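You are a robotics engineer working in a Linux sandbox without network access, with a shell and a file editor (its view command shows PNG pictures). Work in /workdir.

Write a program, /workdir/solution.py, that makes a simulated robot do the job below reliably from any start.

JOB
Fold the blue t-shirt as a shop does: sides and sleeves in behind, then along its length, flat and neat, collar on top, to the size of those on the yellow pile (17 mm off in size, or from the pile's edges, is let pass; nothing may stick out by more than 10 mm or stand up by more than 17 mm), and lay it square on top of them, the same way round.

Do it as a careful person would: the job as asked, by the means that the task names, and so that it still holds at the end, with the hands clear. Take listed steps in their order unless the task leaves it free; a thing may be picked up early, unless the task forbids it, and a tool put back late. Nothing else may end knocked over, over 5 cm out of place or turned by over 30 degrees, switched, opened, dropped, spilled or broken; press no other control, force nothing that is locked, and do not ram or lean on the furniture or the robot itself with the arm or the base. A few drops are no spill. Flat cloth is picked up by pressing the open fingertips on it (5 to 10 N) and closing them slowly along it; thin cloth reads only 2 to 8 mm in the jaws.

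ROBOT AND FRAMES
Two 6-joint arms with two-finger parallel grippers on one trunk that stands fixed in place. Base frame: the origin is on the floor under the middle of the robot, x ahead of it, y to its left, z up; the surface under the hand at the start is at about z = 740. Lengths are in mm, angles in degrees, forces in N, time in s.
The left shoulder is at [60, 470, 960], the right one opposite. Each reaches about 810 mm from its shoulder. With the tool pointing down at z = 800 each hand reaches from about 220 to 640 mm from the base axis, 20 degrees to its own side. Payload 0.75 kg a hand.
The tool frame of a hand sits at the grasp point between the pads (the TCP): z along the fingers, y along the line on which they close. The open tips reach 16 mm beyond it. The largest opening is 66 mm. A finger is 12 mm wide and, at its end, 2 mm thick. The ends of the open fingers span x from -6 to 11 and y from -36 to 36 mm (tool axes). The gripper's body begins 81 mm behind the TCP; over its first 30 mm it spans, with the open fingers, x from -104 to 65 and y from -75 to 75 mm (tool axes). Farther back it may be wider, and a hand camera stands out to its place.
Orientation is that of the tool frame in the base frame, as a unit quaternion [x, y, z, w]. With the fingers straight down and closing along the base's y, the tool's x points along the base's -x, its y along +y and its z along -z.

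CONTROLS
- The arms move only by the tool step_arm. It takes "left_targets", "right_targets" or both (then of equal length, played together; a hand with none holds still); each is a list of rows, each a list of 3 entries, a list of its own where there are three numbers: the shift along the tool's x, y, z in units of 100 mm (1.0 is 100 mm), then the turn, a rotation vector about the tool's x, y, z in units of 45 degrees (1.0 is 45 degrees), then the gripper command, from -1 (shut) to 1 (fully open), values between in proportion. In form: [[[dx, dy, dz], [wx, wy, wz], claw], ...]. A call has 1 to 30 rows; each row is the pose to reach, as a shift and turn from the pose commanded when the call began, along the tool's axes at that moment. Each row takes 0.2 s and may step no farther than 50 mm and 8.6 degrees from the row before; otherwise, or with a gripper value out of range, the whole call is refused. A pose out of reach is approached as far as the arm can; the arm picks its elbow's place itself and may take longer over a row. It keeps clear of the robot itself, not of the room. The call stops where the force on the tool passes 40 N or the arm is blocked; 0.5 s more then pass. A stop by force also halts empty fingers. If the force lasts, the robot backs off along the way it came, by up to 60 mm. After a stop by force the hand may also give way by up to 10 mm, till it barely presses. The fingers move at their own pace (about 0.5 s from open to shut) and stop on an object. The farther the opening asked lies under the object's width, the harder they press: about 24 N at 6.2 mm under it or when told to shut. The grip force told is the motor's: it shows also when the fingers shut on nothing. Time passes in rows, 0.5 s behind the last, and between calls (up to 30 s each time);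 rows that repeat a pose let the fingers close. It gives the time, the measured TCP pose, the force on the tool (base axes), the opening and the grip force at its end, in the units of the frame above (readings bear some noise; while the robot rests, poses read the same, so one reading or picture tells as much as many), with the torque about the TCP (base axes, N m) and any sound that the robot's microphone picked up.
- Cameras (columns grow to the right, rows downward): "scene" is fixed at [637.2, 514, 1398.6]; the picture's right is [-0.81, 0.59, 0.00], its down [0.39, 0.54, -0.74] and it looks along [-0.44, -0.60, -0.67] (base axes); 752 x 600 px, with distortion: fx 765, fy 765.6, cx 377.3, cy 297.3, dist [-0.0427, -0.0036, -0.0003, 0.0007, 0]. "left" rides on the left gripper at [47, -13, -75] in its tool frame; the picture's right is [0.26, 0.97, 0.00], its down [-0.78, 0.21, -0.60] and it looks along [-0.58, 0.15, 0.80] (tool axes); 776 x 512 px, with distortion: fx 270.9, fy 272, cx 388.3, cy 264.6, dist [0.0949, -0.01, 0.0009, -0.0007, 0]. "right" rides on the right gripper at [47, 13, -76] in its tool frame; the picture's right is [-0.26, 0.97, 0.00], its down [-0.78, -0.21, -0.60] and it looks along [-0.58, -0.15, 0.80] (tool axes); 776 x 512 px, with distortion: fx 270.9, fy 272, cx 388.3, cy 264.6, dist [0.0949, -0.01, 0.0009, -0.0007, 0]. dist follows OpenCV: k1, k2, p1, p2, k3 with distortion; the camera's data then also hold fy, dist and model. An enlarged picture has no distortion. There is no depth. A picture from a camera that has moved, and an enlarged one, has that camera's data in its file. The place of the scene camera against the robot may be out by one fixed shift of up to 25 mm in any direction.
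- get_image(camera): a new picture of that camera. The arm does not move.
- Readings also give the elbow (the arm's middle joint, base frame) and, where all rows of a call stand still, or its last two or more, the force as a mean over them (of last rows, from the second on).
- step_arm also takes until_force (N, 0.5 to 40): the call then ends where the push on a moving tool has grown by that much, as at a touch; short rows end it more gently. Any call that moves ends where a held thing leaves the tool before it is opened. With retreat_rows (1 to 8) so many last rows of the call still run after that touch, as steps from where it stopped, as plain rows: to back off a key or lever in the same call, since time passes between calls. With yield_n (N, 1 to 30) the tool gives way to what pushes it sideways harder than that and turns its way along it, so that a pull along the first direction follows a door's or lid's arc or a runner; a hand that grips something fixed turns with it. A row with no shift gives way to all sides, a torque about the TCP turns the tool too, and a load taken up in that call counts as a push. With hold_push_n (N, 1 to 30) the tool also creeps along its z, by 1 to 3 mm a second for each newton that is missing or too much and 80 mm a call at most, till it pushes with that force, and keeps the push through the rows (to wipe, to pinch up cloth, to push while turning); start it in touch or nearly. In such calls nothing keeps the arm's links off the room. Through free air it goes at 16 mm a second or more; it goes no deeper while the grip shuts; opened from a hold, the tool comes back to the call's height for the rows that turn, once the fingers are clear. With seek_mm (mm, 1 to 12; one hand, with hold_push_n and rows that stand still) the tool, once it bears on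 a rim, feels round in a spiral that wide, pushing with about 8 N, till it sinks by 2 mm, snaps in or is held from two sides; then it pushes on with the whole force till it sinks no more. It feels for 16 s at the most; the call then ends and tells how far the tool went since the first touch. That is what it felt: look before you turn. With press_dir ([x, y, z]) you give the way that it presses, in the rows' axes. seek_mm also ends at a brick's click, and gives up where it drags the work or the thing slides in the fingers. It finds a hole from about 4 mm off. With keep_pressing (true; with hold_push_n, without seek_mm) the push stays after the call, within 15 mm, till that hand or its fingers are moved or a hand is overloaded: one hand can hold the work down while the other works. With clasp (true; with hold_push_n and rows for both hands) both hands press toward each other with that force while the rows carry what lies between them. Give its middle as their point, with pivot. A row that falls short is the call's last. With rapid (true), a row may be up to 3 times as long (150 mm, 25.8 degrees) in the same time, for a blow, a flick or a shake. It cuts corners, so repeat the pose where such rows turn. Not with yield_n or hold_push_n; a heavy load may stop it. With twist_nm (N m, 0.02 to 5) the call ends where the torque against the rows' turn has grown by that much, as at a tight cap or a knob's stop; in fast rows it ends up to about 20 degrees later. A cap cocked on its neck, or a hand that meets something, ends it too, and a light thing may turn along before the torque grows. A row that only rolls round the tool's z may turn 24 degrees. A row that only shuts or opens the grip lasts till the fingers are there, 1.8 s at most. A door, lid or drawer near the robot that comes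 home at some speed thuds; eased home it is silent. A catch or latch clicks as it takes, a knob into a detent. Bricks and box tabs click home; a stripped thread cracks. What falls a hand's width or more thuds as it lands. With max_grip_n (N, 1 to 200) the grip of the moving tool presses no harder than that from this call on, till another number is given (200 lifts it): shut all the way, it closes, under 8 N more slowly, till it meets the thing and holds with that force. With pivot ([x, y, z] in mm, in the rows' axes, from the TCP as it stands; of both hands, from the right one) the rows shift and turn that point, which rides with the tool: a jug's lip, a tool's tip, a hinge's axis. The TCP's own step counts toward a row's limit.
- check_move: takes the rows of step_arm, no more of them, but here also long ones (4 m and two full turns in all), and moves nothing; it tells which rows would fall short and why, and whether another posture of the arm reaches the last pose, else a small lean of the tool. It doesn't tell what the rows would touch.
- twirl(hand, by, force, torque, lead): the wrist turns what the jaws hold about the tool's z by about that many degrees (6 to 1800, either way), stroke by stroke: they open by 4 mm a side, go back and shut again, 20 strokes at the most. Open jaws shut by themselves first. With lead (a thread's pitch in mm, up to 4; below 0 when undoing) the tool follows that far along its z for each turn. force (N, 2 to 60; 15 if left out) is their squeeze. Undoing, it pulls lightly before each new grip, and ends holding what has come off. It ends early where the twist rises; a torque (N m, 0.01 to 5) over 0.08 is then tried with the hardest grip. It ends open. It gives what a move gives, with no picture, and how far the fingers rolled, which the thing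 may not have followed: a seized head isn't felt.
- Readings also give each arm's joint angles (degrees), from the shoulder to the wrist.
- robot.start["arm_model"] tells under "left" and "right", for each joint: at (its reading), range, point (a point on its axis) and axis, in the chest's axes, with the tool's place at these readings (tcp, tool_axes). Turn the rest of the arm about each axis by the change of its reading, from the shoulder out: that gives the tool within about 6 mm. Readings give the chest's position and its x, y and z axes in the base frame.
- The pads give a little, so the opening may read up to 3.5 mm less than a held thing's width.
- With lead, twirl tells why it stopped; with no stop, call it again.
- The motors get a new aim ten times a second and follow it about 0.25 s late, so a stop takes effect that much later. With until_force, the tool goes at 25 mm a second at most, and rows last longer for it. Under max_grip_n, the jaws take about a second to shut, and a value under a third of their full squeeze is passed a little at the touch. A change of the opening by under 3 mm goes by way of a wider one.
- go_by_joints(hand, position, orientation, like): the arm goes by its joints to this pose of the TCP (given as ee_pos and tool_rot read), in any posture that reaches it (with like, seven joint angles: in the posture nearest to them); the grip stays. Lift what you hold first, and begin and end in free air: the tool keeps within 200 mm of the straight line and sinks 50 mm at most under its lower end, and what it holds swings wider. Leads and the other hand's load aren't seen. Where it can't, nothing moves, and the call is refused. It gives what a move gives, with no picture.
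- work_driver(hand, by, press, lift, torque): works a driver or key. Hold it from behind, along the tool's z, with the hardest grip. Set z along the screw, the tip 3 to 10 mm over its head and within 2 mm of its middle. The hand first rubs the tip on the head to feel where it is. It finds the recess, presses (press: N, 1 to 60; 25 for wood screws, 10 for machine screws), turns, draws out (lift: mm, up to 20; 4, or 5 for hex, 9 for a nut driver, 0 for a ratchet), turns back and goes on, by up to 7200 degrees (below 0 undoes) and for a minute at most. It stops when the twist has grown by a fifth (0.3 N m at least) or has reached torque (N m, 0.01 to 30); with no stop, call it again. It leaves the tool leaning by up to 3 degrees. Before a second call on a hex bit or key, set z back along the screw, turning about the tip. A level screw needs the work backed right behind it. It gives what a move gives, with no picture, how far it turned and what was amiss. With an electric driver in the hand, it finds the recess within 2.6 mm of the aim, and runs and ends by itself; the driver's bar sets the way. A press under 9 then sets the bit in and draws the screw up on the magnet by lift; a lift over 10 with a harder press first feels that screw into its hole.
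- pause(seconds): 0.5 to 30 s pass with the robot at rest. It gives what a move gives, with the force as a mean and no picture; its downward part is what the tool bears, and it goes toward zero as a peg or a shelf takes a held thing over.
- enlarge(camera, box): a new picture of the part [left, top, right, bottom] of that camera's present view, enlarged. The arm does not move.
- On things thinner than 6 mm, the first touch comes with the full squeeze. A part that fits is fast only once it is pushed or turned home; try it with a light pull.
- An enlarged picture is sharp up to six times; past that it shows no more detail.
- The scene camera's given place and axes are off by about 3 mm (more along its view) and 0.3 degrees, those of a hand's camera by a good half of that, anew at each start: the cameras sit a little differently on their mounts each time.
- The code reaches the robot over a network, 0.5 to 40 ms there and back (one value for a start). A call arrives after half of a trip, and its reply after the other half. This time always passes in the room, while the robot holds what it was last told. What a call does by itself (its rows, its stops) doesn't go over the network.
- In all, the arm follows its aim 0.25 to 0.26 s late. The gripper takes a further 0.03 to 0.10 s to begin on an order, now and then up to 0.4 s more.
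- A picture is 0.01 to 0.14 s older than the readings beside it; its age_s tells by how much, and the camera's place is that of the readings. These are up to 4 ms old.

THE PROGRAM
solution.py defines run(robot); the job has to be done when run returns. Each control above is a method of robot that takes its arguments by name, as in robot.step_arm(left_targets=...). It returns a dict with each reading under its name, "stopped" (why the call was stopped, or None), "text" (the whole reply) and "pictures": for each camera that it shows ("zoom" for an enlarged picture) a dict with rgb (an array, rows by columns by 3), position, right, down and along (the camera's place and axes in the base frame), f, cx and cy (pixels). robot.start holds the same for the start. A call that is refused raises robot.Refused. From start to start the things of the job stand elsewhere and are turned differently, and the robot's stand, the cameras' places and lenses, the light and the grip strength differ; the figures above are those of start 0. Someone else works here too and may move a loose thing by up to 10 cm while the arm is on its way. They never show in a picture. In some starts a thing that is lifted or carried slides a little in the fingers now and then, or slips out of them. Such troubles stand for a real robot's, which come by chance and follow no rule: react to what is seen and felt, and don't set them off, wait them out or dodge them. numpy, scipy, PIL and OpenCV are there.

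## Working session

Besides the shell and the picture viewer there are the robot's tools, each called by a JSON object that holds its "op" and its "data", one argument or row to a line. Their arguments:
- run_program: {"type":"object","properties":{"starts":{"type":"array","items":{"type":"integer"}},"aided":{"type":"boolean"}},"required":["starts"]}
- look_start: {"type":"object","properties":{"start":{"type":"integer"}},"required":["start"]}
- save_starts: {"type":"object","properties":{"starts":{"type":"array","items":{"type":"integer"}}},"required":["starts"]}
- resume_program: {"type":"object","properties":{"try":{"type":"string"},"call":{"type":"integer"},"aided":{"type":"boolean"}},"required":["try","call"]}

Start 0 reads:
time: 0.0
left_ee_pos: [424.1, 347.3, 1016.6]
left_tool_rot: [0.002, 1.0, 0.003, -0.01]
left_ft_force: [0.3, 0.0, 0.2]
left_ft_torque: [0.02, 0.01, 0.01]
left_width: 66.0
left_grip_force: 0.1
left_joint angles: [18.6, 5.9, 0.0, 90.9, 0.0, 84.4, 18.4]
left_elbow: [145.9, 441.1, 1252.1]
right_ee_pos: [345.4, -66.9, 988.3]
right_tool_rot: [-0.004, 1.0, -0.009, -0.007]
right_ft_force: [-0.1, -0.2, -0.8]
right_ft_torque: [-0.02, 0.0, 0.0]
right_width: 66.0
right_grip_force: 0.1
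right_joint angles: [54.7, 29.3, 0.0, 61.5, 0.1, 90.6, 54.2]
right_elbow: [175.0, -308.1, 1192.0]
chest position: [0.0, 0.0, 960.0]
chest axes: [[1.0, 0.0, 0.0], [0.0, 1.0, 0.0], [0.0, 0.0, 1.0]]
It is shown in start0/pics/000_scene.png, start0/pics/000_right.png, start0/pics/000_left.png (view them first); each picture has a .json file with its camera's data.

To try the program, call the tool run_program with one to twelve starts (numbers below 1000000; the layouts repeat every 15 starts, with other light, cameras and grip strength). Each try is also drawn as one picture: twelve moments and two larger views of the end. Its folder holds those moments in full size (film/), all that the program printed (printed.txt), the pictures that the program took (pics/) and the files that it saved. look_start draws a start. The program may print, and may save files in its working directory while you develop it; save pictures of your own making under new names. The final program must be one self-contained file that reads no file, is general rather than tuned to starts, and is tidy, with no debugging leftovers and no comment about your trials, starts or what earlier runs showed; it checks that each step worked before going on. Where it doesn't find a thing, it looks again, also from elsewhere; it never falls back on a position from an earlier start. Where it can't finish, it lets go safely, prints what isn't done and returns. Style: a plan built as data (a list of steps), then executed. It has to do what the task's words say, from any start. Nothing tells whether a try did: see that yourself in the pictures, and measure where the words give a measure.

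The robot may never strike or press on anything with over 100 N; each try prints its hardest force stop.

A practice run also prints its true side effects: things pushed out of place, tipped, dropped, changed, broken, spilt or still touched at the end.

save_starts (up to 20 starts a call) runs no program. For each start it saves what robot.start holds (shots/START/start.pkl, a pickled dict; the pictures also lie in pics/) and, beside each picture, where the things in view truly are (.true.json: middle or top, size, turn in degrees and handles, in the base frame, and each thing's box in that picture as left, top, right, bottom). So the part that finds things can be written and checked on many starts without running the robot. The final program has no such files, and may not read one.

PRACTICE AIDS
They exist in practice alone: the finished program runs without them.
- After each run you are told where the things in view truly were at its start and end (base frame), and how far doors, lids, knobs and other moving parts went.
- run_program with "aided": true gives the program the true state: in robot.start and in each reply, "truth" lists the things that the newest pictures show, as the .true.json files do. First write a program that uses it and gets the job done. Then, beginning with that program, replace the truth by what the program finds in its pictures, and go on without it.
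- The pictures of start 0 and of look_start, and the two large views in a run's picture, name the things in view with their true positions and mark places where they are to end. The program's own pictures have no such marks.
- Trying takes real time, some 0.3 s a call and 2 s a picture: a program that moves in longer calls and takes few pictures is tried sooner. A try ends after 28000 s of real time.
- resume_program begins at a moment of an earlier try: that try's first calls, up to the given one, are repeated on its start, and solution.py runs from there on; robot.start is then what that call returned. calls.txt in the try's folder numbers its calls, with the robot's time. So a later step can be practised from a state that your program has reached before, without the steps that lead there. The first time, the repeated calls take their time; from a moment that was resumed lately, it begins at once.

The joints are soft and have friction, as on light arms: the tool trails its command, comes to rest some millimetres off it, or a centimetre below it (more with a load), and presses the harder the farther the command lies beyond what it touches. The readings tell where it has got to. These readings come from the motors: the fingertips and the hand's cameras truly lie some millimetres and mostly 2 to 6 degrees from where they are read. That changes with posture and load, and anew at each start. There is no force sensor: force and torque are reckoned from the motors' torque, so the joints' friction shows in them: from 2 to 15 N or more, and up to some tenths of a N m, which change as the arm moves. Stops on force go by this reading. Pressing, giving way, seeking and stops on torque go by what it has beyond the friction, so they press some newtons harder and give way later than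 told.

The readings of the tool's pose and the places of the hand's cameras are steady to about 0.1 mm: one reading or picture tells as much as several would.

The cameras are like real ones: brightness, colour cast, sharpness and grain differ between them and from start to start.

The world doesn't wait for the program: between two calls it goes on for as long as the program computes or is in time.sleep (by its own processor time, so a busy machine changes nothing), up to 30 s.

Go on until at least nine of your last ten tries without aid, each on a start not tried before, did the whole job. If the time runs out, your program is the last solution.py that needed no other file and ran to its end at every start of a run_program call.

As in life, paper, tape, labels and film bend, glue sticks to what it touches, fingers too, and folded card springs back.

```bash
cd /workdir; ls -laR . | head -50; nproc; free -g; python3 -c "import numpy, scipy, cv2, PIL; print(numpy.__version__, scipy.__version__, cv2.__version__, PIL.__version__)"; pip list 2>/dev/null | head -50
```

```text
.:
total 16
drwxr-xr-x  4 agent agent 4096 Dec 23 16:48 .
drwxr-xr-x 22 root  root  4096 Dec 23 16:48 ..
drwxr-xr-x  2 agent agent 4096 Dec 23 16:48 pics
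drwxr-xr-x  3 agent agent 4096 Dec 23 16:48 start0

./pics:
total 8
drwxr-xr-x 2 agent agent 4096 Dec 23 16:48 .
drwxr-xr-x 4 agent agent 4096 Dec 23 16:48 ..

./start0:
total 12
drwxr-xr-x 3 agent agent 4096 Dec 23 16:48 .
drwxr-xr-x 4 agent agent 4096 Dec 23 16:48 ..
drwxr-xr-x 2 agent agent 4096 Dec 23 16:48 pics

./start0/pics:
total 1400
drwxr-xr-x 2 agent agent   4096 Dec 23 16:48 .
drwxr-xr-x 3 agent agent   4096 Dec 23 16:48 ..
-rw-r--r-- 1 agent agent    271 Jan  1  1970 000_left.json
-rw-r--r-- 1 agent agent 430526 Jan  1  1970 000_left.png
-rw-r--r-- 1 agent agent    275 Jan  1  1970 000_right.json
-rw-r--r-- 1 agent agent 424095 Jan  1  1970 000_right.png
-rw-r--r-- 1 agent agent    276 Jan  1  1970 000_scene.json
-rw-r--r-- 1 agent agent 552216 Jan  1  1970 000_scene.png
2
               total        used        free      shared  buff/cache   available
Mem:               3           0           3           0           0           3
Swap:              0           0           0
2.3.5 1.16.1 4.12.0 12.3.0
```

View /workdir/start0/pics/000_scene.png

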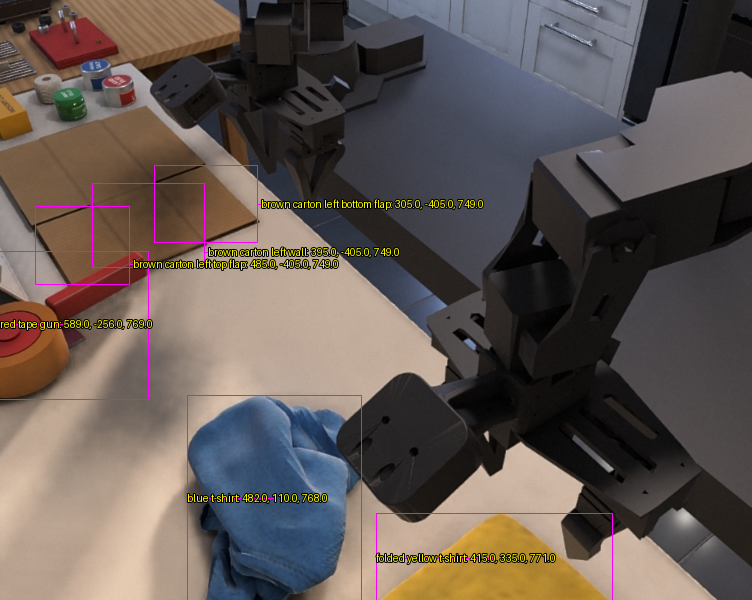

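View /workdir/start0/pics/000_left.png

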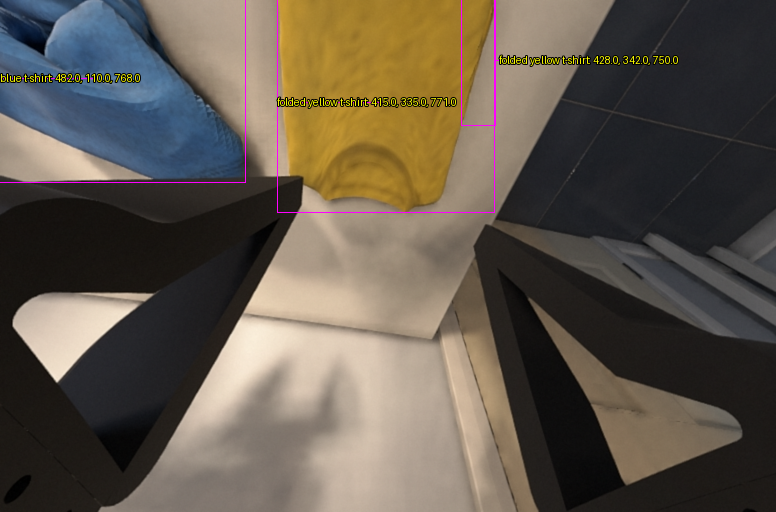

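View /workdir/start0/pics/000_right.png

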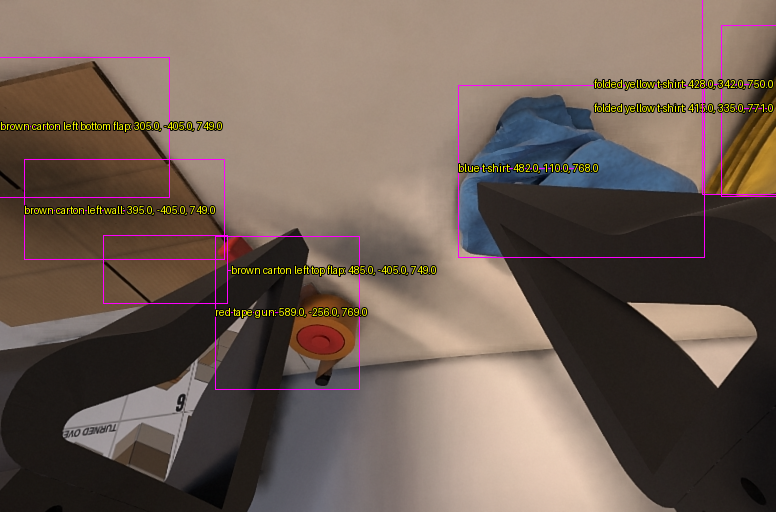

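{"op": "save_starts", "data": {
  "starts": [0,1,2,3,4,5,6,7,8,9,10,11,12,13,14]
}}

```text
shots/0: start.pkl, pics/000_scene.true.json, pics/000_right.true.json, pics/000_left.true.json
shots/1: start.pkl, pics/000_scene.true.json, pics/000_right.true.json, pics/000_left.true.json
shots/2: start.pkl, pics/000_scene.true.json, pics/000_right.true.json, pics/000_left.true.json
shots/3: start.pkl, pics/000_scene.true.json, pics/000_right.true.json, pics/000_left.true.json
shots/4: start.pkl, pics/000_scene.true.json, pics/000_right.true.json, pics/000_left.true.json
shots/5: start.pkl, pics/000_scene.true.json, pics/000_right.true.json, pics/000_left.true.json
shots/6: start.pkl, pics/000_scene.true.json, pics/000_right.true.json, pics/000_left.true.json
shots/7: start.pkl, pics/000_scene.true.json, pics/000_right.true.json, pics/000_left.true.json
shots/8: start.pkl, pics/000_scene.true.json, pics/000_right.true.json, pics/000_left.true.json
shots/9: start.pkl, pics/000_scene.true.json, pics/000_right.true.json, pics/000_left.true.json
shots/10: start.pkl, pics/000_scene.true.json, pics/000_right.true.json, pics/000_left.true.json
shots/11: start.pkl, pics/000_scene.true.json, pics/000_right.true.json, pics/000_left.true.json
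shots/12: start.pkl, pics/000_scene.true.json, pics/000_right.true.json, pics/000_left.true.json
shots/13: start.pkl, pics/000_scene.true.json, pics/000_right.true.json, pics/000_left.true.json
shots/14: start.pkl, pics/000_scene.true.json, pics/000_right.true.json, pics/000_left.true.json
```

```bash
cd /workdir; cat start0/pics/*.json; echo; ls -R shots | head -40
```

```text
{"position": [377.1, 334.2, 1093.2], "right": [-0.2526, 0.9675, 0.012], "down": [0.7878, 0.1985, 0.583], "along": [0.5617, 0.1567, -0.8123], "f": 270.9, "cx": 388.3, "cy": 264.6, "fy": 272.0, "dist": [0.0949, -0.01, 0.0009, -0.0007, 0], "model": "radial", "age_s": 0.038}{"position": [299.3, -54.6, 1063.5], "right": [0.2495, 0.9681, -0.0213], "down": [0.7854, -0.1895, 0.5892], "along": [0.5664, -0.1636, -0.8077], "f": 270.9, "cx": 388.3, "cy": 264.6, "fy": 272.0, "dist": [0.0949, -0.01, 0.0009, -0.0007, 0], "model": "radial", "age_s": 0.032}{"position": [637.2, 514.0, 1398.6], "right": [-0.8089, 0.5879, 0.0], "down": [0.3938, 0.5418, -0.7426], "along": [-0.4366, -0.6007, -0.6698], "f": 765.0, "cx": 377.3, "cy": 297.3, "fy": 765.6, "dist": [-0.0427, -0.0036, -0.0003, 0.0007, 0], "model": "radial", "age_s": 0.027}
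shots:
0
1
10
11
12
13
14
2
3
4
5
6
7
8
9

shots/0:
pics
start.pkl

shots/0/pics:
000_left.json
000_left.png
000_left.true.json
000_right.json
000_right.png
000_right.true.json
000_scene.json
000_scene.png
000_scene.true.json

shots/1:
pics
start.pkl

shots/1/pics:
000_left.json
000_left.png
000_left.true.json
```

```bash
cd /workdir; cat shots/0/pics/000_scene.true.json; echo; python3 -c "
import pickle
s=pickle.load(open('shots/0/start.pkl','rb'))
for k,v in s.items():
    if k=='pictures':
        for c,p in v.items(): print(c,{a:(b if a!='rgb' else b.shape) for a,b in p.items()})
    else: print(k,':',v)
"
mkdir -p view
python3 -c "
from PIL import Image
for cam in ['scene','left','right']:
    ims=[Image.open(f'shots/{i}/pics/000_{cam}.png') for i in range(15)]
    w,h=ims[0].size
    w2,h2=w*2//3,h*2//3
    M=Image.new('RGB',(w2*4,h2*4))
    for i,im in enumerate(ims): M.paste(im.resize((w2,h2)),((i%4)*w2,(i//4)*h2))
    M.save(f'view/all_{cam}.png')
"
```

```text
{"time_s": 0.0, "things": [{"name": "blue t-shirt", "centre": [482.0, 110.0, 768.0], "corners": [[362.0, 56.0, 744.0], [509.0, -7.0, 757.0], [579.0, 182.0, 755.0], [480.0, 209.0, 783.0]], "top_z": 819.0, "own_corners": [[515.0, 40.0, 742.0], [441.0, 100.0, 741.0], [560.0, 149.0, 741.0], [531.0, 112.0, 776.0]], "lies_open": 0.22, "neck": [524.0, 123.0, 769.0], "box": [187, 395, 361, 604]}, {"name": "folded yellow t-shirt", "centre": [415.0, 335.0, 771.0], "size": [189.0, 229.0, 21.0], "yaw": -86.0, "tilt": 0, "foot_top_z": [761.0, 782.0], "box": [376, 513, 612, 604]}, {"name": "folded yellow t-shirt", "centre": [428.0, 342.0, 750.0], "size": [189.0, 229.0, 21.0], "yaw": -89.0, "tilt": 0, "foot_top_z": [738.0, 762.0]}, {"name": "red tape gun", "centre": [589.0, -256.0, 769.0], "size": [307.0, 125.0, 58.0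], "yaw": 10.0, "tilt": 0, "foot_top_z": [740.0, 798.0], "handles": [[500.0, -289.0, 769.0]], "box": [-6, 251, 148, 399]}, {"name": "brown carton left bottom flap", "centre": [305.0, -405.0, 749.0], "handles": [[270.0, -432.0, 750.0]], "moves": "turns", "axis": [0.0, -1.0, 0.03], "pivot": [348.0, -405.0, 749.0], "now": 0.0, "shut_open": [90.0, 0.0], "box": [154, 165, 257, 242]}, {"name": "brown carton left wall", "centre": [395.0, -405.0, 749.0], "moves": "turns", "axis": [-1.0, 0.0, 0.0], "pivot": [395.0, -490.0, 750.0], "now": 2.0, "shut_open": [90.0, 0.0], "box": [92, 183, 204, 267]}, {"name": "brown carton left top flap", "centre": [485.0, -405.0, 749.0], "handles": [[520.0, -405.0, 749.0]], "moves": "turns", "axis": [0.0, 1.0, -0.03], "pivot": [442.0, -405.0, 749.0], "now": 0.0, "shut_open": [90.0, 0.0], "box": [35, 206, 129, 284]}]}
stopped : None
text : time: 0.0
left_ee_pos: [424.1, 347.3, 1016.6]
left_tool_rot: [0.002, 1.0, 0.003, -0.01]
left_ft_force: [0.3, 0.0, 0.2]
left_ft_torque: [0.02, 0.01, 0.01]
left_width: 66.0
left_grip_force: 0.1
left_joint angles: [18.6, 5.9, 0.0, 90.9, 0.0, 84.4, 18.4]
left_elbow: [145.9, 441.1, 1252.1]
right_ee_pos: [345.4, -66.9, 988.3]
right_tool_rot: [-0.004, 1.0, -0.009, -0.007]
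right_ft_force: [-0.1, -0.2, -0.8]
right_ft_torque: [-0.02, 0.0, 0.0]
right_width: 66.0
right_grip_force: 0.1
right_joint angles: [54.7, 29.3, 0.0, 61.5, 0.1, 90.6, 54.2]
right_elbow: [175.0, -308.1, 1192.0]
chest position: [0.0, 0.0, 960.0]
chest axes: [[1.0, 0.0, 0.0], [0.0, 1.0, 0.0], [0.0, 0.0, 1.0]]
time : 0.0
left_ee_pos : [424.1, 347.3, 1016.6]
left_tool_rot : [0.002, 1.0, 0.003, -0.01]
left_ft_force : [0.3, 0.0, 0.2]
left_ft_torque : [0.02, 0.01, 0.01]
left_width : 66.0
left_grip_force : 0.1
left_joint angles : [18.6, 5.9, 0.0, 90.9, 0.0, 84.4, 18.4]
left_elbow : [145.9, 441.1, 1252.1]
right_ee_pos : [345.4, -66.9, 988.3]
right_tool_rot : [-0.004, 1.0, -0.009, -0.007]
right_ft_force : [-0.1, -0.2, -0.8]
right_ft_torque : [-0.02, 0.0, 0.0]
right_width : 66.0
right_grip_force : 0.1
right_joint angles : [54.7, 29.3, 0.0, 61.5, 0.1, 90.6, 54.2]
right_elbow : [175.0, -308.1, 1192.0]
chest position : [0.0, 0.0, 960.0]
chest axes : [[1.0, 0.0, 0.0], [0.0, 1.0, 0.0], [0.0, 0.0, 1.0]]
scene {'position': array([ 637.2,  514. , 1398.6]), 'right': array([-0.8089,  0.5879,  0.    ]), 'down': array([ 0.3938,  0.5418, -0.7426]), 'along': array([-0.4366, -0.6007, -0.6698]), 'f': 765.0, 'cx': 377.3, 'cy': 297.3, 'fy': 765.6, 'dist': array([-0.0427, -0.0036, -0.0003,  0.0007,  0.    ]), 'model': 'radial', 'age_s': 0.027, 'rgb': (600, 752, 3)}
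right {'position': array([ 299.3,  -54.6, 1063.5]), 'right': array([ 0.2495,  0.9681, -0.0213]), 'down': array([ 0.7854, -0.1895,  0.5892]), 'along': array([ 0.5664, -0.1636, -0.8077]), 'f': 270.9, 'cx': 388.3, 'cy': 264.6, 'fy': 272.0, 'dist': array([ 0.0949, -0.01  ,  0.0009, -0.0007,  0.    ]), 'model': 'radial', 'age_s': 0.032, 'rgb': (512, 776, 3)}
left {'position': array([ 377.1,  334.2, 1093.2]), 'right': array([-0.2526,  0.9675,  0.012 ]), 'down': array([0.7878, 0.1985, 0.583 ]), 'along': array([ 0.5617,  0.1567, -0.8123]), 'f': 270.9, 'cx': 388.3, 'cy': 264.6, 'fy': 272.0, 'dist': array([ 0.0949, -0.01  ,  0.0009, -0.0007,  0.    ]), 'model': 'radial', 'age_s': 0.038, 'rgb': (512, 776, 3)}
arm_model : {'left': {'at': [18.64, 5.95, 0.0, 90.89, 0.04, 84.37, 18.4], 'range': [[-175.0, 175.0], [-104.0, 70.0], [0.0, 0.0], [2.0, 178.0], [-175.0, 175.0], [-105.0, 126.0], [-175.0, 175.0]], 'point': [[60.0, 470.0, -48.0], [60.0, 470.0, 0.0], [60.0, 470.0, 0.0], [145.6, 441.1, 292.2], [333.7, 377.7, 268.4], [427.8, 346.0, 256.5], [425.7, 346.6, 151.8]], 'axis': [[0.0, 0.0, -1.0], [0.3196, 0.9476, 0.0], [0.0, 0.0, 0.0], [0.3196, 0.9476, 0.0], [-0.9408, 0.3173, 0.1189], [0.3195, 0.9476, -0.0007], [0.0201, -0.0061, 0.9998]], 'slides': [False, False, False, False, False, False, False], 'tcp': [423.9, 347.2, 56.8], 'tool_axes': [[-0.9998, 0.0032, 0.0194], [0.0034, 1.0, 0.006], [-0.0193, 0.0061, -0.9998]]}, 'right': {'at': [54.66, 29.3, 0.0, 61.53, 0.05, 90.57, 54.24], 'range': [[-175.0, 175.0], [-104.0, 70.0], [0.0, 0.0], [2.0, 178.0], [-175.0, 175.0], [-105.0, 126.0], [-175.0, 175.0]], 'point': [[60.0, -470.0, -48.1], [60.0, -470.0, 0.0], [60.0, -470.0, 0.0], [175.0, -307.9, 232.5], [290.6, -144.7, 229.6], [348.5, -63.2, 228.1], [346.9, -65.2, 123.4]], 'axis': [[0.0, 0.0, 1.0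], [-0.8158, 0.5784, 0.0], [0.0, 0.0, 0.0], [-0.8158, 0.5784, 0.0], [0.5783, 0.8157, -0.0145], [-0.8157, 0.5784, 0.0009], [-0.0149, -0.0194, -0.9997]], 'slides': [False, False, False, False, False, False, False], 'tcp': [345.5, -67.1, 28.4], 'tool_axes': [[-0.9999, -0.0064, 0.0143], [-0.0067, 0.9998, -0.0193], [-0.0142, -0.0194, -0.9997]]}}
```

View /workdir/view/all_scene.png

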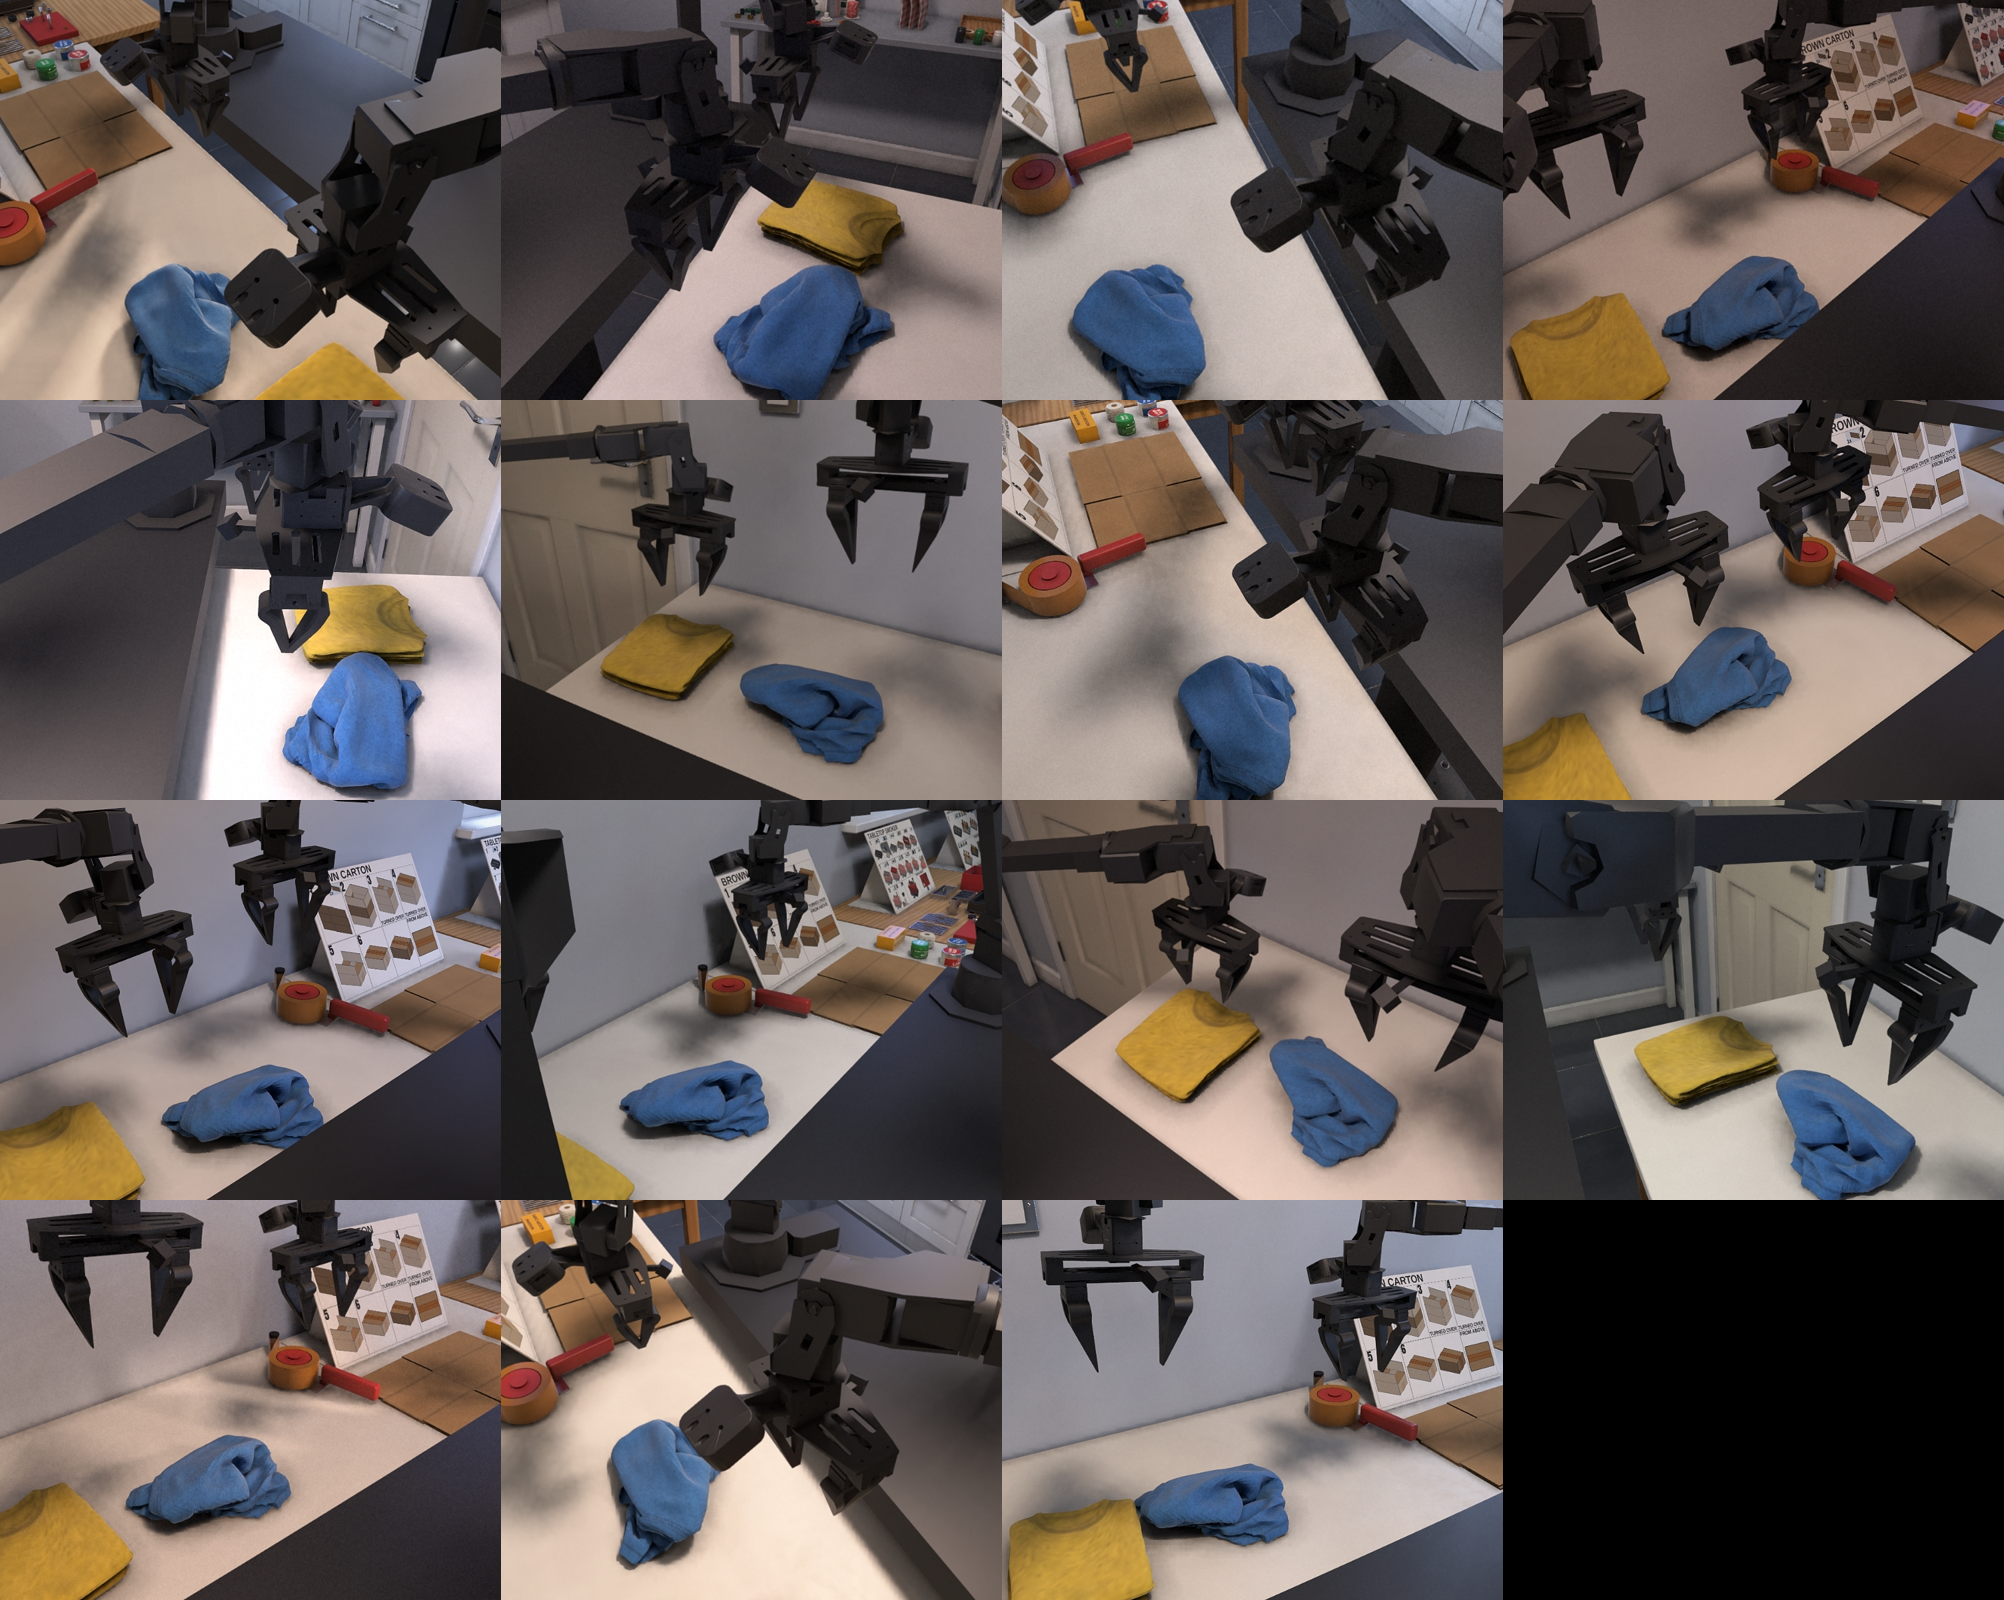

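```bash
cd /workdir; python3 -c "
import json,pickle
for i in range(15):
    th={}
    s=pickle.load(open(f'shots/{i}/start.pkl','rb'))
    print('---',i,'cam',s['pictures']['scene']['position'],s['pictures']['scene']['f'],s['pictures']['scene']['rgb'].shape, 'L',s['left_ee_pos'],'R',s['right_ee_pos'], s['chest position'], s['arm_model']['left']['point'][1], s['pictures']['left']['f'], s['pictures']['left']['rgb'].shape)
    seen=set()
    for cam in ['scene','left','right']:
        for t in json.load(open(f'shots/{i}/pics/000_{cam}.true.json'))['things']:
            t.pop('box',None)
            k=json.dumps(t)
            if k in seen: continue
            seen.add(k)
            if 'shirt' in t['name'] : print(k)
            elif 'tape gun' in t['name'] or 'left bottom' in t['name']: print('    ',t['name'],t['centre'],t.get('yaw'))
"
```

```text
--- 0 cam [ 637.2  514.  1398.6] 765.0 (600, 752, 3) L [424.1, 347.3, 1016.6] R [345.4, -66.9, 988.3] [0.0, 0.0, 960.0] [60.0, 470.0, 0.0] 270.9 (512, 776, 3)
{"name": "blue t-shirt", "centre": [482.0, 110.0, 768.0], "corners": [[362.0, 56.0, 744.0], [509.0, -7.0, 757.0], [579.0, 182.0, 755.0], [480.0, 209.0, 783.0]], "top_z": 819.0, "own_corners": [[515.0, 40.0, 742.0], [441.0, 100.0, 741.0], [560.0, 149.0, 741.0], [531.0, 112.0, 776.0]], "lies_open": 0.22, "neck": [524.0, 123.0, 769.0]}
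{"name": "folded yellow t-shirt", "centre": [415.0, 335.0, 771.0], "size": [189.0, 229.0, 21.0], "yaw": -86.0, "tilt": 0, "foot_top_z": [761.0, 782.0]}
{"name": "folded yellow t-shirt", "centre": [428.0, 342.0, 750.0], "size": [189.0, 229.0, 21.0], "yaw": -89.0, "tilt": 0, "foot_top_z": [738.0, 762.0]}
     red tape gun [589.0, -256.0, 769.0] 10.0
     brown carton left bottom flap [305.0, -405.0, 749.0] None
--- 1 cam [ 542.1 -396.4 1300.2] 765.0 (600, 752, 3) L [345.7, 234.5, 992.8] R [347.2, -52.4, 967.5] [-0.1, 0.1, 959.9] [60.0, 470.0, 0.0] 270.9 (512, 776, 3)
{"name": "blue t-shirt", "centre": [435.0, 90.0, 768.0], "corners": [[314.0, 38.0, 744.0], [460.0, -28.0, 757.0], [533.0, 160.0, 755.0], [435.0, 189.0, 783.0]], "top_z": 819.0, "own_corners": [[467.0, 19.0, 742.0], [394.0, 80.0, 741.0], [513.0, 127.0, 741.0], [485.0, 91.0, 777.0]], "lies_open": 0.22, "neck": [477.0, 102.0, 769.0]}
{"name": "folded yellow t-shirt", "centre": [396.0, 341.0, 771.0], "size": [189.0, 229.0, 21.0], "yaw": -99.0, "tilt": 0, "foot_top_z": [761.0, 782.0]}
{"name": "folded yellow t-shirt", "centre": [406.0, 338.0, 750.0], "size": [189.0, 229.0, 21.0], "yaw": -102.0, "tilt": 0, "foot_top_z": [738.0, 762.0]}
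     red tape gun [589.0, -256.0, 769.0] 10.0
     brown carton left bottom flap [305.0, -405.0, 749.0] None
--- 2 cam [ 479.7  285.8 1439.9] 765.0 (600, 752, 3) L [282.1, 64.7, 1048.3] R [431.5, -352.8, 1025.2] [-0.1, 0.1, 959.9] [60.0, 470.0, 0.0] 270.9 (512, 776, 3)
{"name": "blue t-shirt", "centre": [495.0, -80.0, 768.0], "corners": [[430.0, -5.0, 783.0], [438.0, -198.0, 744.0], [591.0, -152.0, 757.0], [523.0, 38.0, 755.0]], "top_z": 819.0, "own_corners": [[566.0, -112.0, 742.0], [470.0, -114.0, 741.0], [529.0, 0.0, 741.0], [531.0, -46.0, 776.0]], "lies_open": 0.22, "neck": [519.0, -42.0, 769.0]}
     red tape gun [589.0, -456.0, 769.0] 10.0
{"name": "folded yellow t-shirt", "centre": [524.0, 155.0, 771.0], "size": [189.0, 229.0, 21.0], "yaw": -79.0, "tilt": 0, "foot_top_z": [761.0, 782.0]}
     brown carton left bottom flap [305.0, -605.0, 749.0] None
{"name": "folded yellow t-shirt", "centre": [534.0, 167.0, 750.0], "size": [189.0, 229.0, 21.0], "yaw": -82.0, "tilt": 0, "foot_top_z": [738.0, 762.0]}
--- 3 cam [-100.   437.8 1363.4] 765.0 (600, 752, 3) L [357.1, 218.2, 1047.4] R [337.7, -99.9, 1004.5] [-0.1, 0.1, 960.0] [60.0, 470.0, 0.0] 270.9 (512, 776, 3)
{"name": "blue t-shirt", "centre": [310.0, 41.0, 768.0], "corners": [[268.0, 131.0, 783.0], [222.0, -57.0, 744.0], [382.0, -55.0, 757.0], [369.0, 146.0, 755.0]], "top_z": 819.0, "own_corners": [[369.0, -10.0, 742.0], [276.0, 15.0, 741.0], [365.0, 108.0, 741.0], [354.0, 63.0, 776.0]], "lies_open": 0.22, "neck": [343.0, 70.0, 769.0]}
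{"name": "folded yellow t-shirt", "centre": [398.0, 260.0, 771.0], "size": [189.0, 229.0, 21.0], "yaw": -103.0, "tilt": 0, "foot_top_z": [761.0, 782.0]}
{"name": "folded yellow t-shirt", "centre": [407.0, 259.0, 750.0], "size": [189.0, 229.0, 21.0], "yaw": -105.0, "tilt": 0, "foot_top_z": [738.0, 762.0]}
     red tape gun [489.0, -356.0, 769.0] 10.0
--- 4 cam [ 299.7 -517.4 1369.5] 765.0 (600, 752, 3) L [273.6, 97.0, 1062.3] R [314.2, -161.9, 1071.7] [-0.1, 0.0, 960.0] [60.0, 470.0, 0.0] 270.9 (512, 776, 3)
{"name": "blue t-shirt", "centre": [434.0, -18.0, 768.0], "corners": [[317.0, -76.0, 744.0], [466.0, -133.0, 757.0], [528.0, 58.0, 755.0], [429.0, 81.0, 783.0]], "top_z": 819.0, "own_corners": [[471.0, -86.0, 742.0], [394.0, -29.0, 741.0], [511.0, 24.0, 741.0], [484.0, -13.0, 777.0]], "lies_open": 0.22, "neck": [476.0, -2.0, 769.0]}
{"name": "folded yellow t-shirt", "centre": [451.0, 189.0, 771.0], "size": [189.0, 229.0, 21.0], "yaw": -83.0, "tilt": 0, "foot_top_z": [761.0, 782.0]}
{"name": "folded yellow t-shirt", "centre": [463.0, 199.0, 750.0], "size": [189.0, 229.0, 21.0], "yaw": -85.0, "tilt": 0, "foot_top_z": [738.0, 762.0]}
--- 5 cam [-173.6 -376.3 1300.1] 765.0 (600, 752, 3) L [351.0, 29.9, 967.1] R [335.2, -250.7, 1075.2] [-0.1, -0.1, 960.0] [60.0, 470.0, 0.0] 270.9 (512, 776, 3)
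{"name": "blue t-shirt", "centre": [418.0, -138.0, 768.0], "corners": [[367.0, -52.0, 783.0], [340.0, -243.0, 744.0], [499.0, -226.0, 757.0], [466.0, -27.0, 755.0]], "top_z": 819.0, "own_corners": [[482.0, -182.0, 742.0], [387.0, -167.0, 741.0], [466.0, -66.0, 741.0], [460.0, -111.0, 776.0]], "lies_open": 0.22, "neck": [448.0, -105.0, 769.0]}
{"name": "folded yellow t-shirt", "centre": [433.0, 138.0, 771.0], "size": [189.0, 229.0, 21.0], "yaw": -85.0, "tilt": 0, "foot_top_z": [761.0, 782.0]}
{"name": "folded yellow t-shirt", "centre": [445.0, 146.0, 750.0], "size": [189.0, 229.0, 21.0], "yaw": -88.0, "tilt": 0, "foot_top_z": [738.0, 762.0]}
--- 6 cam [ 527.5  402.  1414.5] 765.0 (600, 752, 3) L [328.3, 131.2, 1014.6] R [273.6, -92.6, 1065.5] [0.0, 0.2, 959.9] [60.0, 470.0, 0.0] 270.9 (512, 776, 3)
{"name": "blue t-shirt", "centre": [418.0, 57.0, 768.0], "corners": [[312.0, -20.0, 744.0], [468.0, -52.0, 757.0], [498.0, 147.0, 755.0], [396.0, 154.0, 783.0]], "top_z": 819.0, "own_corners": [[465.0, -5.0, 742.0], [380.0, 39.0, 741.0], [486.0, 111.0, 741.0], [466.0, 70.0, 776.0]], "lies_open": 0.22, "neck": [457.0, 79.0, 769.0]}
{"name": "folded yellow t-shirt", "centre": [469.0, 265.0, 771.0], "size": [189.0, 229.0, 21.0], "yaw": -102.0, "tilt": 0, "foot_top_z": [761.0, 782.0]}
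{"name": "folded yellow t-shirt", "centre": [478.0, 264.0, 750.0], "size": [189.0, 229.0, 21.0], "yaw": -105.0, "tilt": 0, "foot_top_z": [738.0, 762.0]}
--- 7 cam [ -56.1  306.2 1422.2] 765.0 (600, 752, 3) L [314.5, 163.1, 1045.4] R [344.3, -75.0, 1038.3] [-0.1, 0.0, 959.7] [60.0, 470.0, 0.0] 270.9 (512, 776, 3)
{"name": "blue t-shirt", "centre": [423.0, 50.0, 768.0], "corners": [[359.0, 127.0, 783.0], [362.0, -67.0, 744.0], [517.0, -25.0, 757.0], [453.0, 167.0, 755.0]], "top_z": 819.0, "own_corners": [[493.0, 16.0, 742.0], [396.0, 16.0, 741.0], [459.0, 129.0, 741.0], [460.0, 83.0, 777.0]], "lies_open": 0.22, "neck": [447.0, 87.0, 769.0]}
{"name": "folded yellow t-shirt", "centre": [399.0, 338.0, 771.0], "size": [189.0, 229.0, 21.0], "yaw": -90.0, "tilt": 0, "foot_top_z": [761.0, 782.0]}
{"name": "folded yellow t-shirt", "centre": [409.0, 341.0, 750.0], "size": [189.0, 229.0, 21.0], "yaw": -93.0, "tilt": 0, "foot_top_z": [738.0, 762.0]}
     red tape gun [539.0, -306.0, 769.0] 10.0
--- 8 cam [-166.8  383.4 1291.6] 765.0 (600, 752, 3) L [326.1, 136.9, 997.4] R [336.5, -105.6, 1045.1] [-0.1, 0.0, 959.9] [60.0, 470.0, 0.0] 270.9 (512, 776, 3)
{"name": "blue t-shirt", "centre": [336.0, -14.0, 768.0], "corners": [[234.0, -95.0, 744.0], [392.0, -120.0, 757.0], [412.0, 81.0, 755.0], [310.0, 82.0, 783.0]], "top_z": 819.0, "own_corners": [[387.0, -73.0, 742.0], [299.0, -34.0, 741.0], [402.0, 44.0, 741.0], [384.0, 1.0, 776.0]], "lies_open": 0.22, "neck": [374.0, 10.0, 769.0]}
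{"name": "folded yellow t-shirt", "centre": [411.0, 251.0, 771.0], "size": [189.0, 229.0, 21.0], "yaw": -94.0, "tilt": 0, "foot_top_z": [761.0, 782.0]}
{"name": "folded yellow t-shirt", "centre": [421.0, 250.0, 750.0], "size": [189.0, 229.0, 21.0], "yaw": -96.0, "tilt": 0, "foot_top_z": [738.0, 762.0]}
     red tape gun [489.0, -356.0, 769.0] 10.0
--- 9 cam [ -88.7  533.1 1310.3] 765.0 (600, 752, 3) L [422.0, 305.5, 1017.7] R [334.6, -110.9, 1008.5] [-0.0, 0.0, 960.1] [60.0, 470.0, 0.0] 270.9 (512, 776, 3)
{"name": "blue t-shirt", "centre": [388.0, 42.0, 768.0], "corners": [[264.0, 0.0, 744.0], [404.0, -77.0, 757.0], [492.0, 104.0, 755.0], [397.0, 141.0, 783.0]], "top_z": 819.0, "own_corners": [[415.0, -31.0, 742.0], [346.0, 36.0, 741.0], [470.0, 73.0, 741.0], [438.0, 40.0, 777.0]], "lies_open": 0.22, "neck": [432.0, 51.0, 769.0]}
{"name": "folded yellow t-shirt", "centre": [423.0, 314.0, 771.0], "size": [189.0, 229.0, 21.0], "yaw": -88.0, "tilt": 0, "foot_top_z": [761.0, 782.0]}
{"name": "folded yellow t-shirt", "centre": [433.0, 318.0, 750.0], "size": [189.0, 229.0, 21.0], "yaw": -90.0, "tilt": 0, "foot_top_z": [738.0, 762.0]}
     red tape gun [539.0, -306.0, 769.0] 10.0
     brown carton left bottom flap [255.0, -455.0, 749.0] None
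--- 10 cam [ -35.8 -377.8 1441.1] 765.0 (600, 752, 3) L [352.4, 13.5, 967.4] R [307.3, -284.2, 1079.6] [-0.1, 0.1, 960.1] [60.0, 470.0, 0.0] 270.9 (512, 776, 3)
{"name": "blue t-shirt", "centre": [436.0, -150.0, 768.0], "corners": [[323.0, -217.0, 744.0], [477.0, -263.0, 757.0], [523.0, -67.0, 755.0], [422.0, -51.0, 783.0]], "top_z": 819.0, "own_corners": [[478.0, -215.0, 742.0], [396.0, -165.0, 741.0], [508.0, -102.0, 741.0], [485.0, -141.0, 776.0]], "lies_open": 0.22, "neck": [476.0, -131.0, 769.0]}
{"name": "folded yellow t-shirt", "centre": [384.0, 95.0, 771.0], "size": [189.0, 229.0, 21.0], "yaw": -91.0, "tilt": 0, "foot_top_z": [761.0, 782.0]}
{"name": "folded yellow t-shirt", "centre": [394.0, 97.0, 750.0], "size": [189.0, 229.0, 21.0], "yaw": -94.0, "tilt": 0, "foot_top_z": [738.0, 762.0]}
--- 11 cam [ 165.3 -620.1 1272.8] 765.0 (600, 752, 3) L [343.4, 82.0, 998.6] R [453.2, -305.7, 1006.8] [0.0, 0.1, 960.0] [60.0, 470.0, 0.0] 270.9 (512, 776, 3)
{"name": "blue t-shirt", "centre": [532.0, -141.0, 768.0], "corners": [[485.0, -54.0, 783.0], [450.0, -244.0, 744.0], [610.0, -232.0, 757.0], [585.0, -32.0, 755.0]], "top_z": 819.0, "own_corners": [[594.0, -188.0, 742.0], [500.0, -169.0, 741.0], [583.0, -71.0, 741.0], [575.0, -116.0, 776.0]], "lies_open": 0.22, "neck": [563.0, -110.0, 769.0]}
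{"name": "folded yellow t-shirt", "centre": [426.0, 100.0, 771.0], "size": [189.0, 229.0, 21.0], "yaw": -81.0, "tilt": 0, "foot_top_z": [761.0, 782.0]}
{"name": "folded yellow t-shirt", "centre": [438.0, 111.0, 750.0], "size": [189.0, 229.0, 21.0], "yaw": -84.0, "tilt": 0, "foot_top_z": [738.0, 762.0]}
     red tape gun [639.0, -506.0, 769.0] 10.0
     brown carton left bottom flap [355.0, -655.0, 749.0] None
--- 12 cam [-129.7  381.9 1295.3] 765.0 (600, 752, 3) L [300.4, 187.5, 1090.1] R [333.8, -114.0, 1015.4] [-0.0, 0.1, 959.9] [60.0, 470.0, 0.0] 270.9 (512, 776, 3)
{"name": "blue t-shirt", "centre": [380.0, 63.0, 768.0], "corners": [[332.0, 150.0, 783.0], [299.0, -40.0, 744.0], [459.0, -27.0, 757.0], [431.0, 172.0, 755.0]], "top_z": 819.0, "own_corners": [[443.0, 17.0, 742.0], [348.0, 35.0, 741.0], [430.0, 134.0, 741.0], [422.0, 89.0, 777.0]], "lies_open": 0.22, "neck": [411.0, 95.0, 769.0]}
{"name": "folded yellow t-shirt", "centre": [410.0, 312.0, 771.0], "size": [189.0, 229.0, 21.0], "yaw": -83.0, "tilt": 0, "foot_top_z": [761.0, 782.0]}
{"name": "folded yellow t-shirt", "centre": [421.0, 322.0, 750.0], "size": [189.0, 229.0, 21.0], "yaw": -85.0, "tilt": 0, "foot_top_z": [738.0, 762.0]}
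     red tape gun [539.0, -306.0, 769.0] 10.0
     brown carton left bottom flap [255.0, -455.0, 749.0] None
--- 13 cam [ 519.3  355.8 1418.6] 765.0 (600, 752, 3) L [326.2, 135.3, 1021.1] R [397.4, -195.6, 994.0] [0.1, -0.1, 959.9] [60.0, 470.0, 0.0] 270.9 (512, 776, 3)
{"name": "blue t-shirt", "centre": [424.0, -88.0, 768.0], "corners": [[311.0, -155.0, 744.0], [465.0, -201.0, 757.0], [512.0, -5.0, 755.0], [411.0, 10.0, 783.0]], "top_z": 819.0, "own_corners": [[466.0, -154.0, 742.0], [384.0, -103.0, 741.0], [496.0, -40.0, 741.0], [473.0, -80.0, 776.0]], "lies_open": 0.22, "neck": [464.0, -70.0, 769.0]}
{"name": "folded yellow t-shirt", "centre": [476.0, 224.0, 771.0], "size": [189.0, 229.0, 21.0], "yaw": -97.0, "tilt": 0, "foot_top_z": [761.0, 782.0]}
{"name": "folded yellow t-shirt", "centre": [486.0, 221.0, 750.0], "size": [189.0, 229.0, 21.0], "yaw": -99.0, "tilt": 0, "foot_top_z": [738.0, 762.0]}
     red tape gun [539.0, -406.0, 769.0] 10.0
--- 14 cam [-145.9  389.5 1257.5] 765.0 (600, 752, 3) L [325.4, 263.5, 1077.2] R [346.2, -61.1, 992.0] [-0.0, 0.0, 960.0] [60.0, 470.0, 0.0] 270.9 (512, 776, 3)
{"name": "blue t-shirt", "centre": [447.0, 142.0, 768.0], "corners": [[346.0, 60.0, 744.0], [504.0, 37.0, 757.0], [522.0, 237.0, 755.0], [420.0, 238.0, 783.0]], "top_z": 819.0, "own_corners": [[498.0, 83.0, 742.0], [410.0, 122.0, 741.0], [512.0, 200.0, 741.0], [495.0, 158.0, 776.0]], "lies_open": 0.22, "neck": [485.0, 167.0, 769.0]}
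{"name": "folded yellow t-shirt", "centre": [429.0, 345.0, 771.0], "size": [189.0, 229.0, 21.0], "yaw": -98.0, "tilt": 0, "foot_top_z": [761.0, 782.0]}
{"name": "folded yellow t-shirt", "centre": [439.0, 342.0, 750.0], "size": [189.0, 229.0, 21.0], "yaw": -101.0, "tilt": 0, "foot_top_z": [738.0, 762.0]}
     red tape gun [589.0, -256.0, 769.0] 10.0
     brown carton left bottom flap [305.0, -405.0, 749.0] None
```

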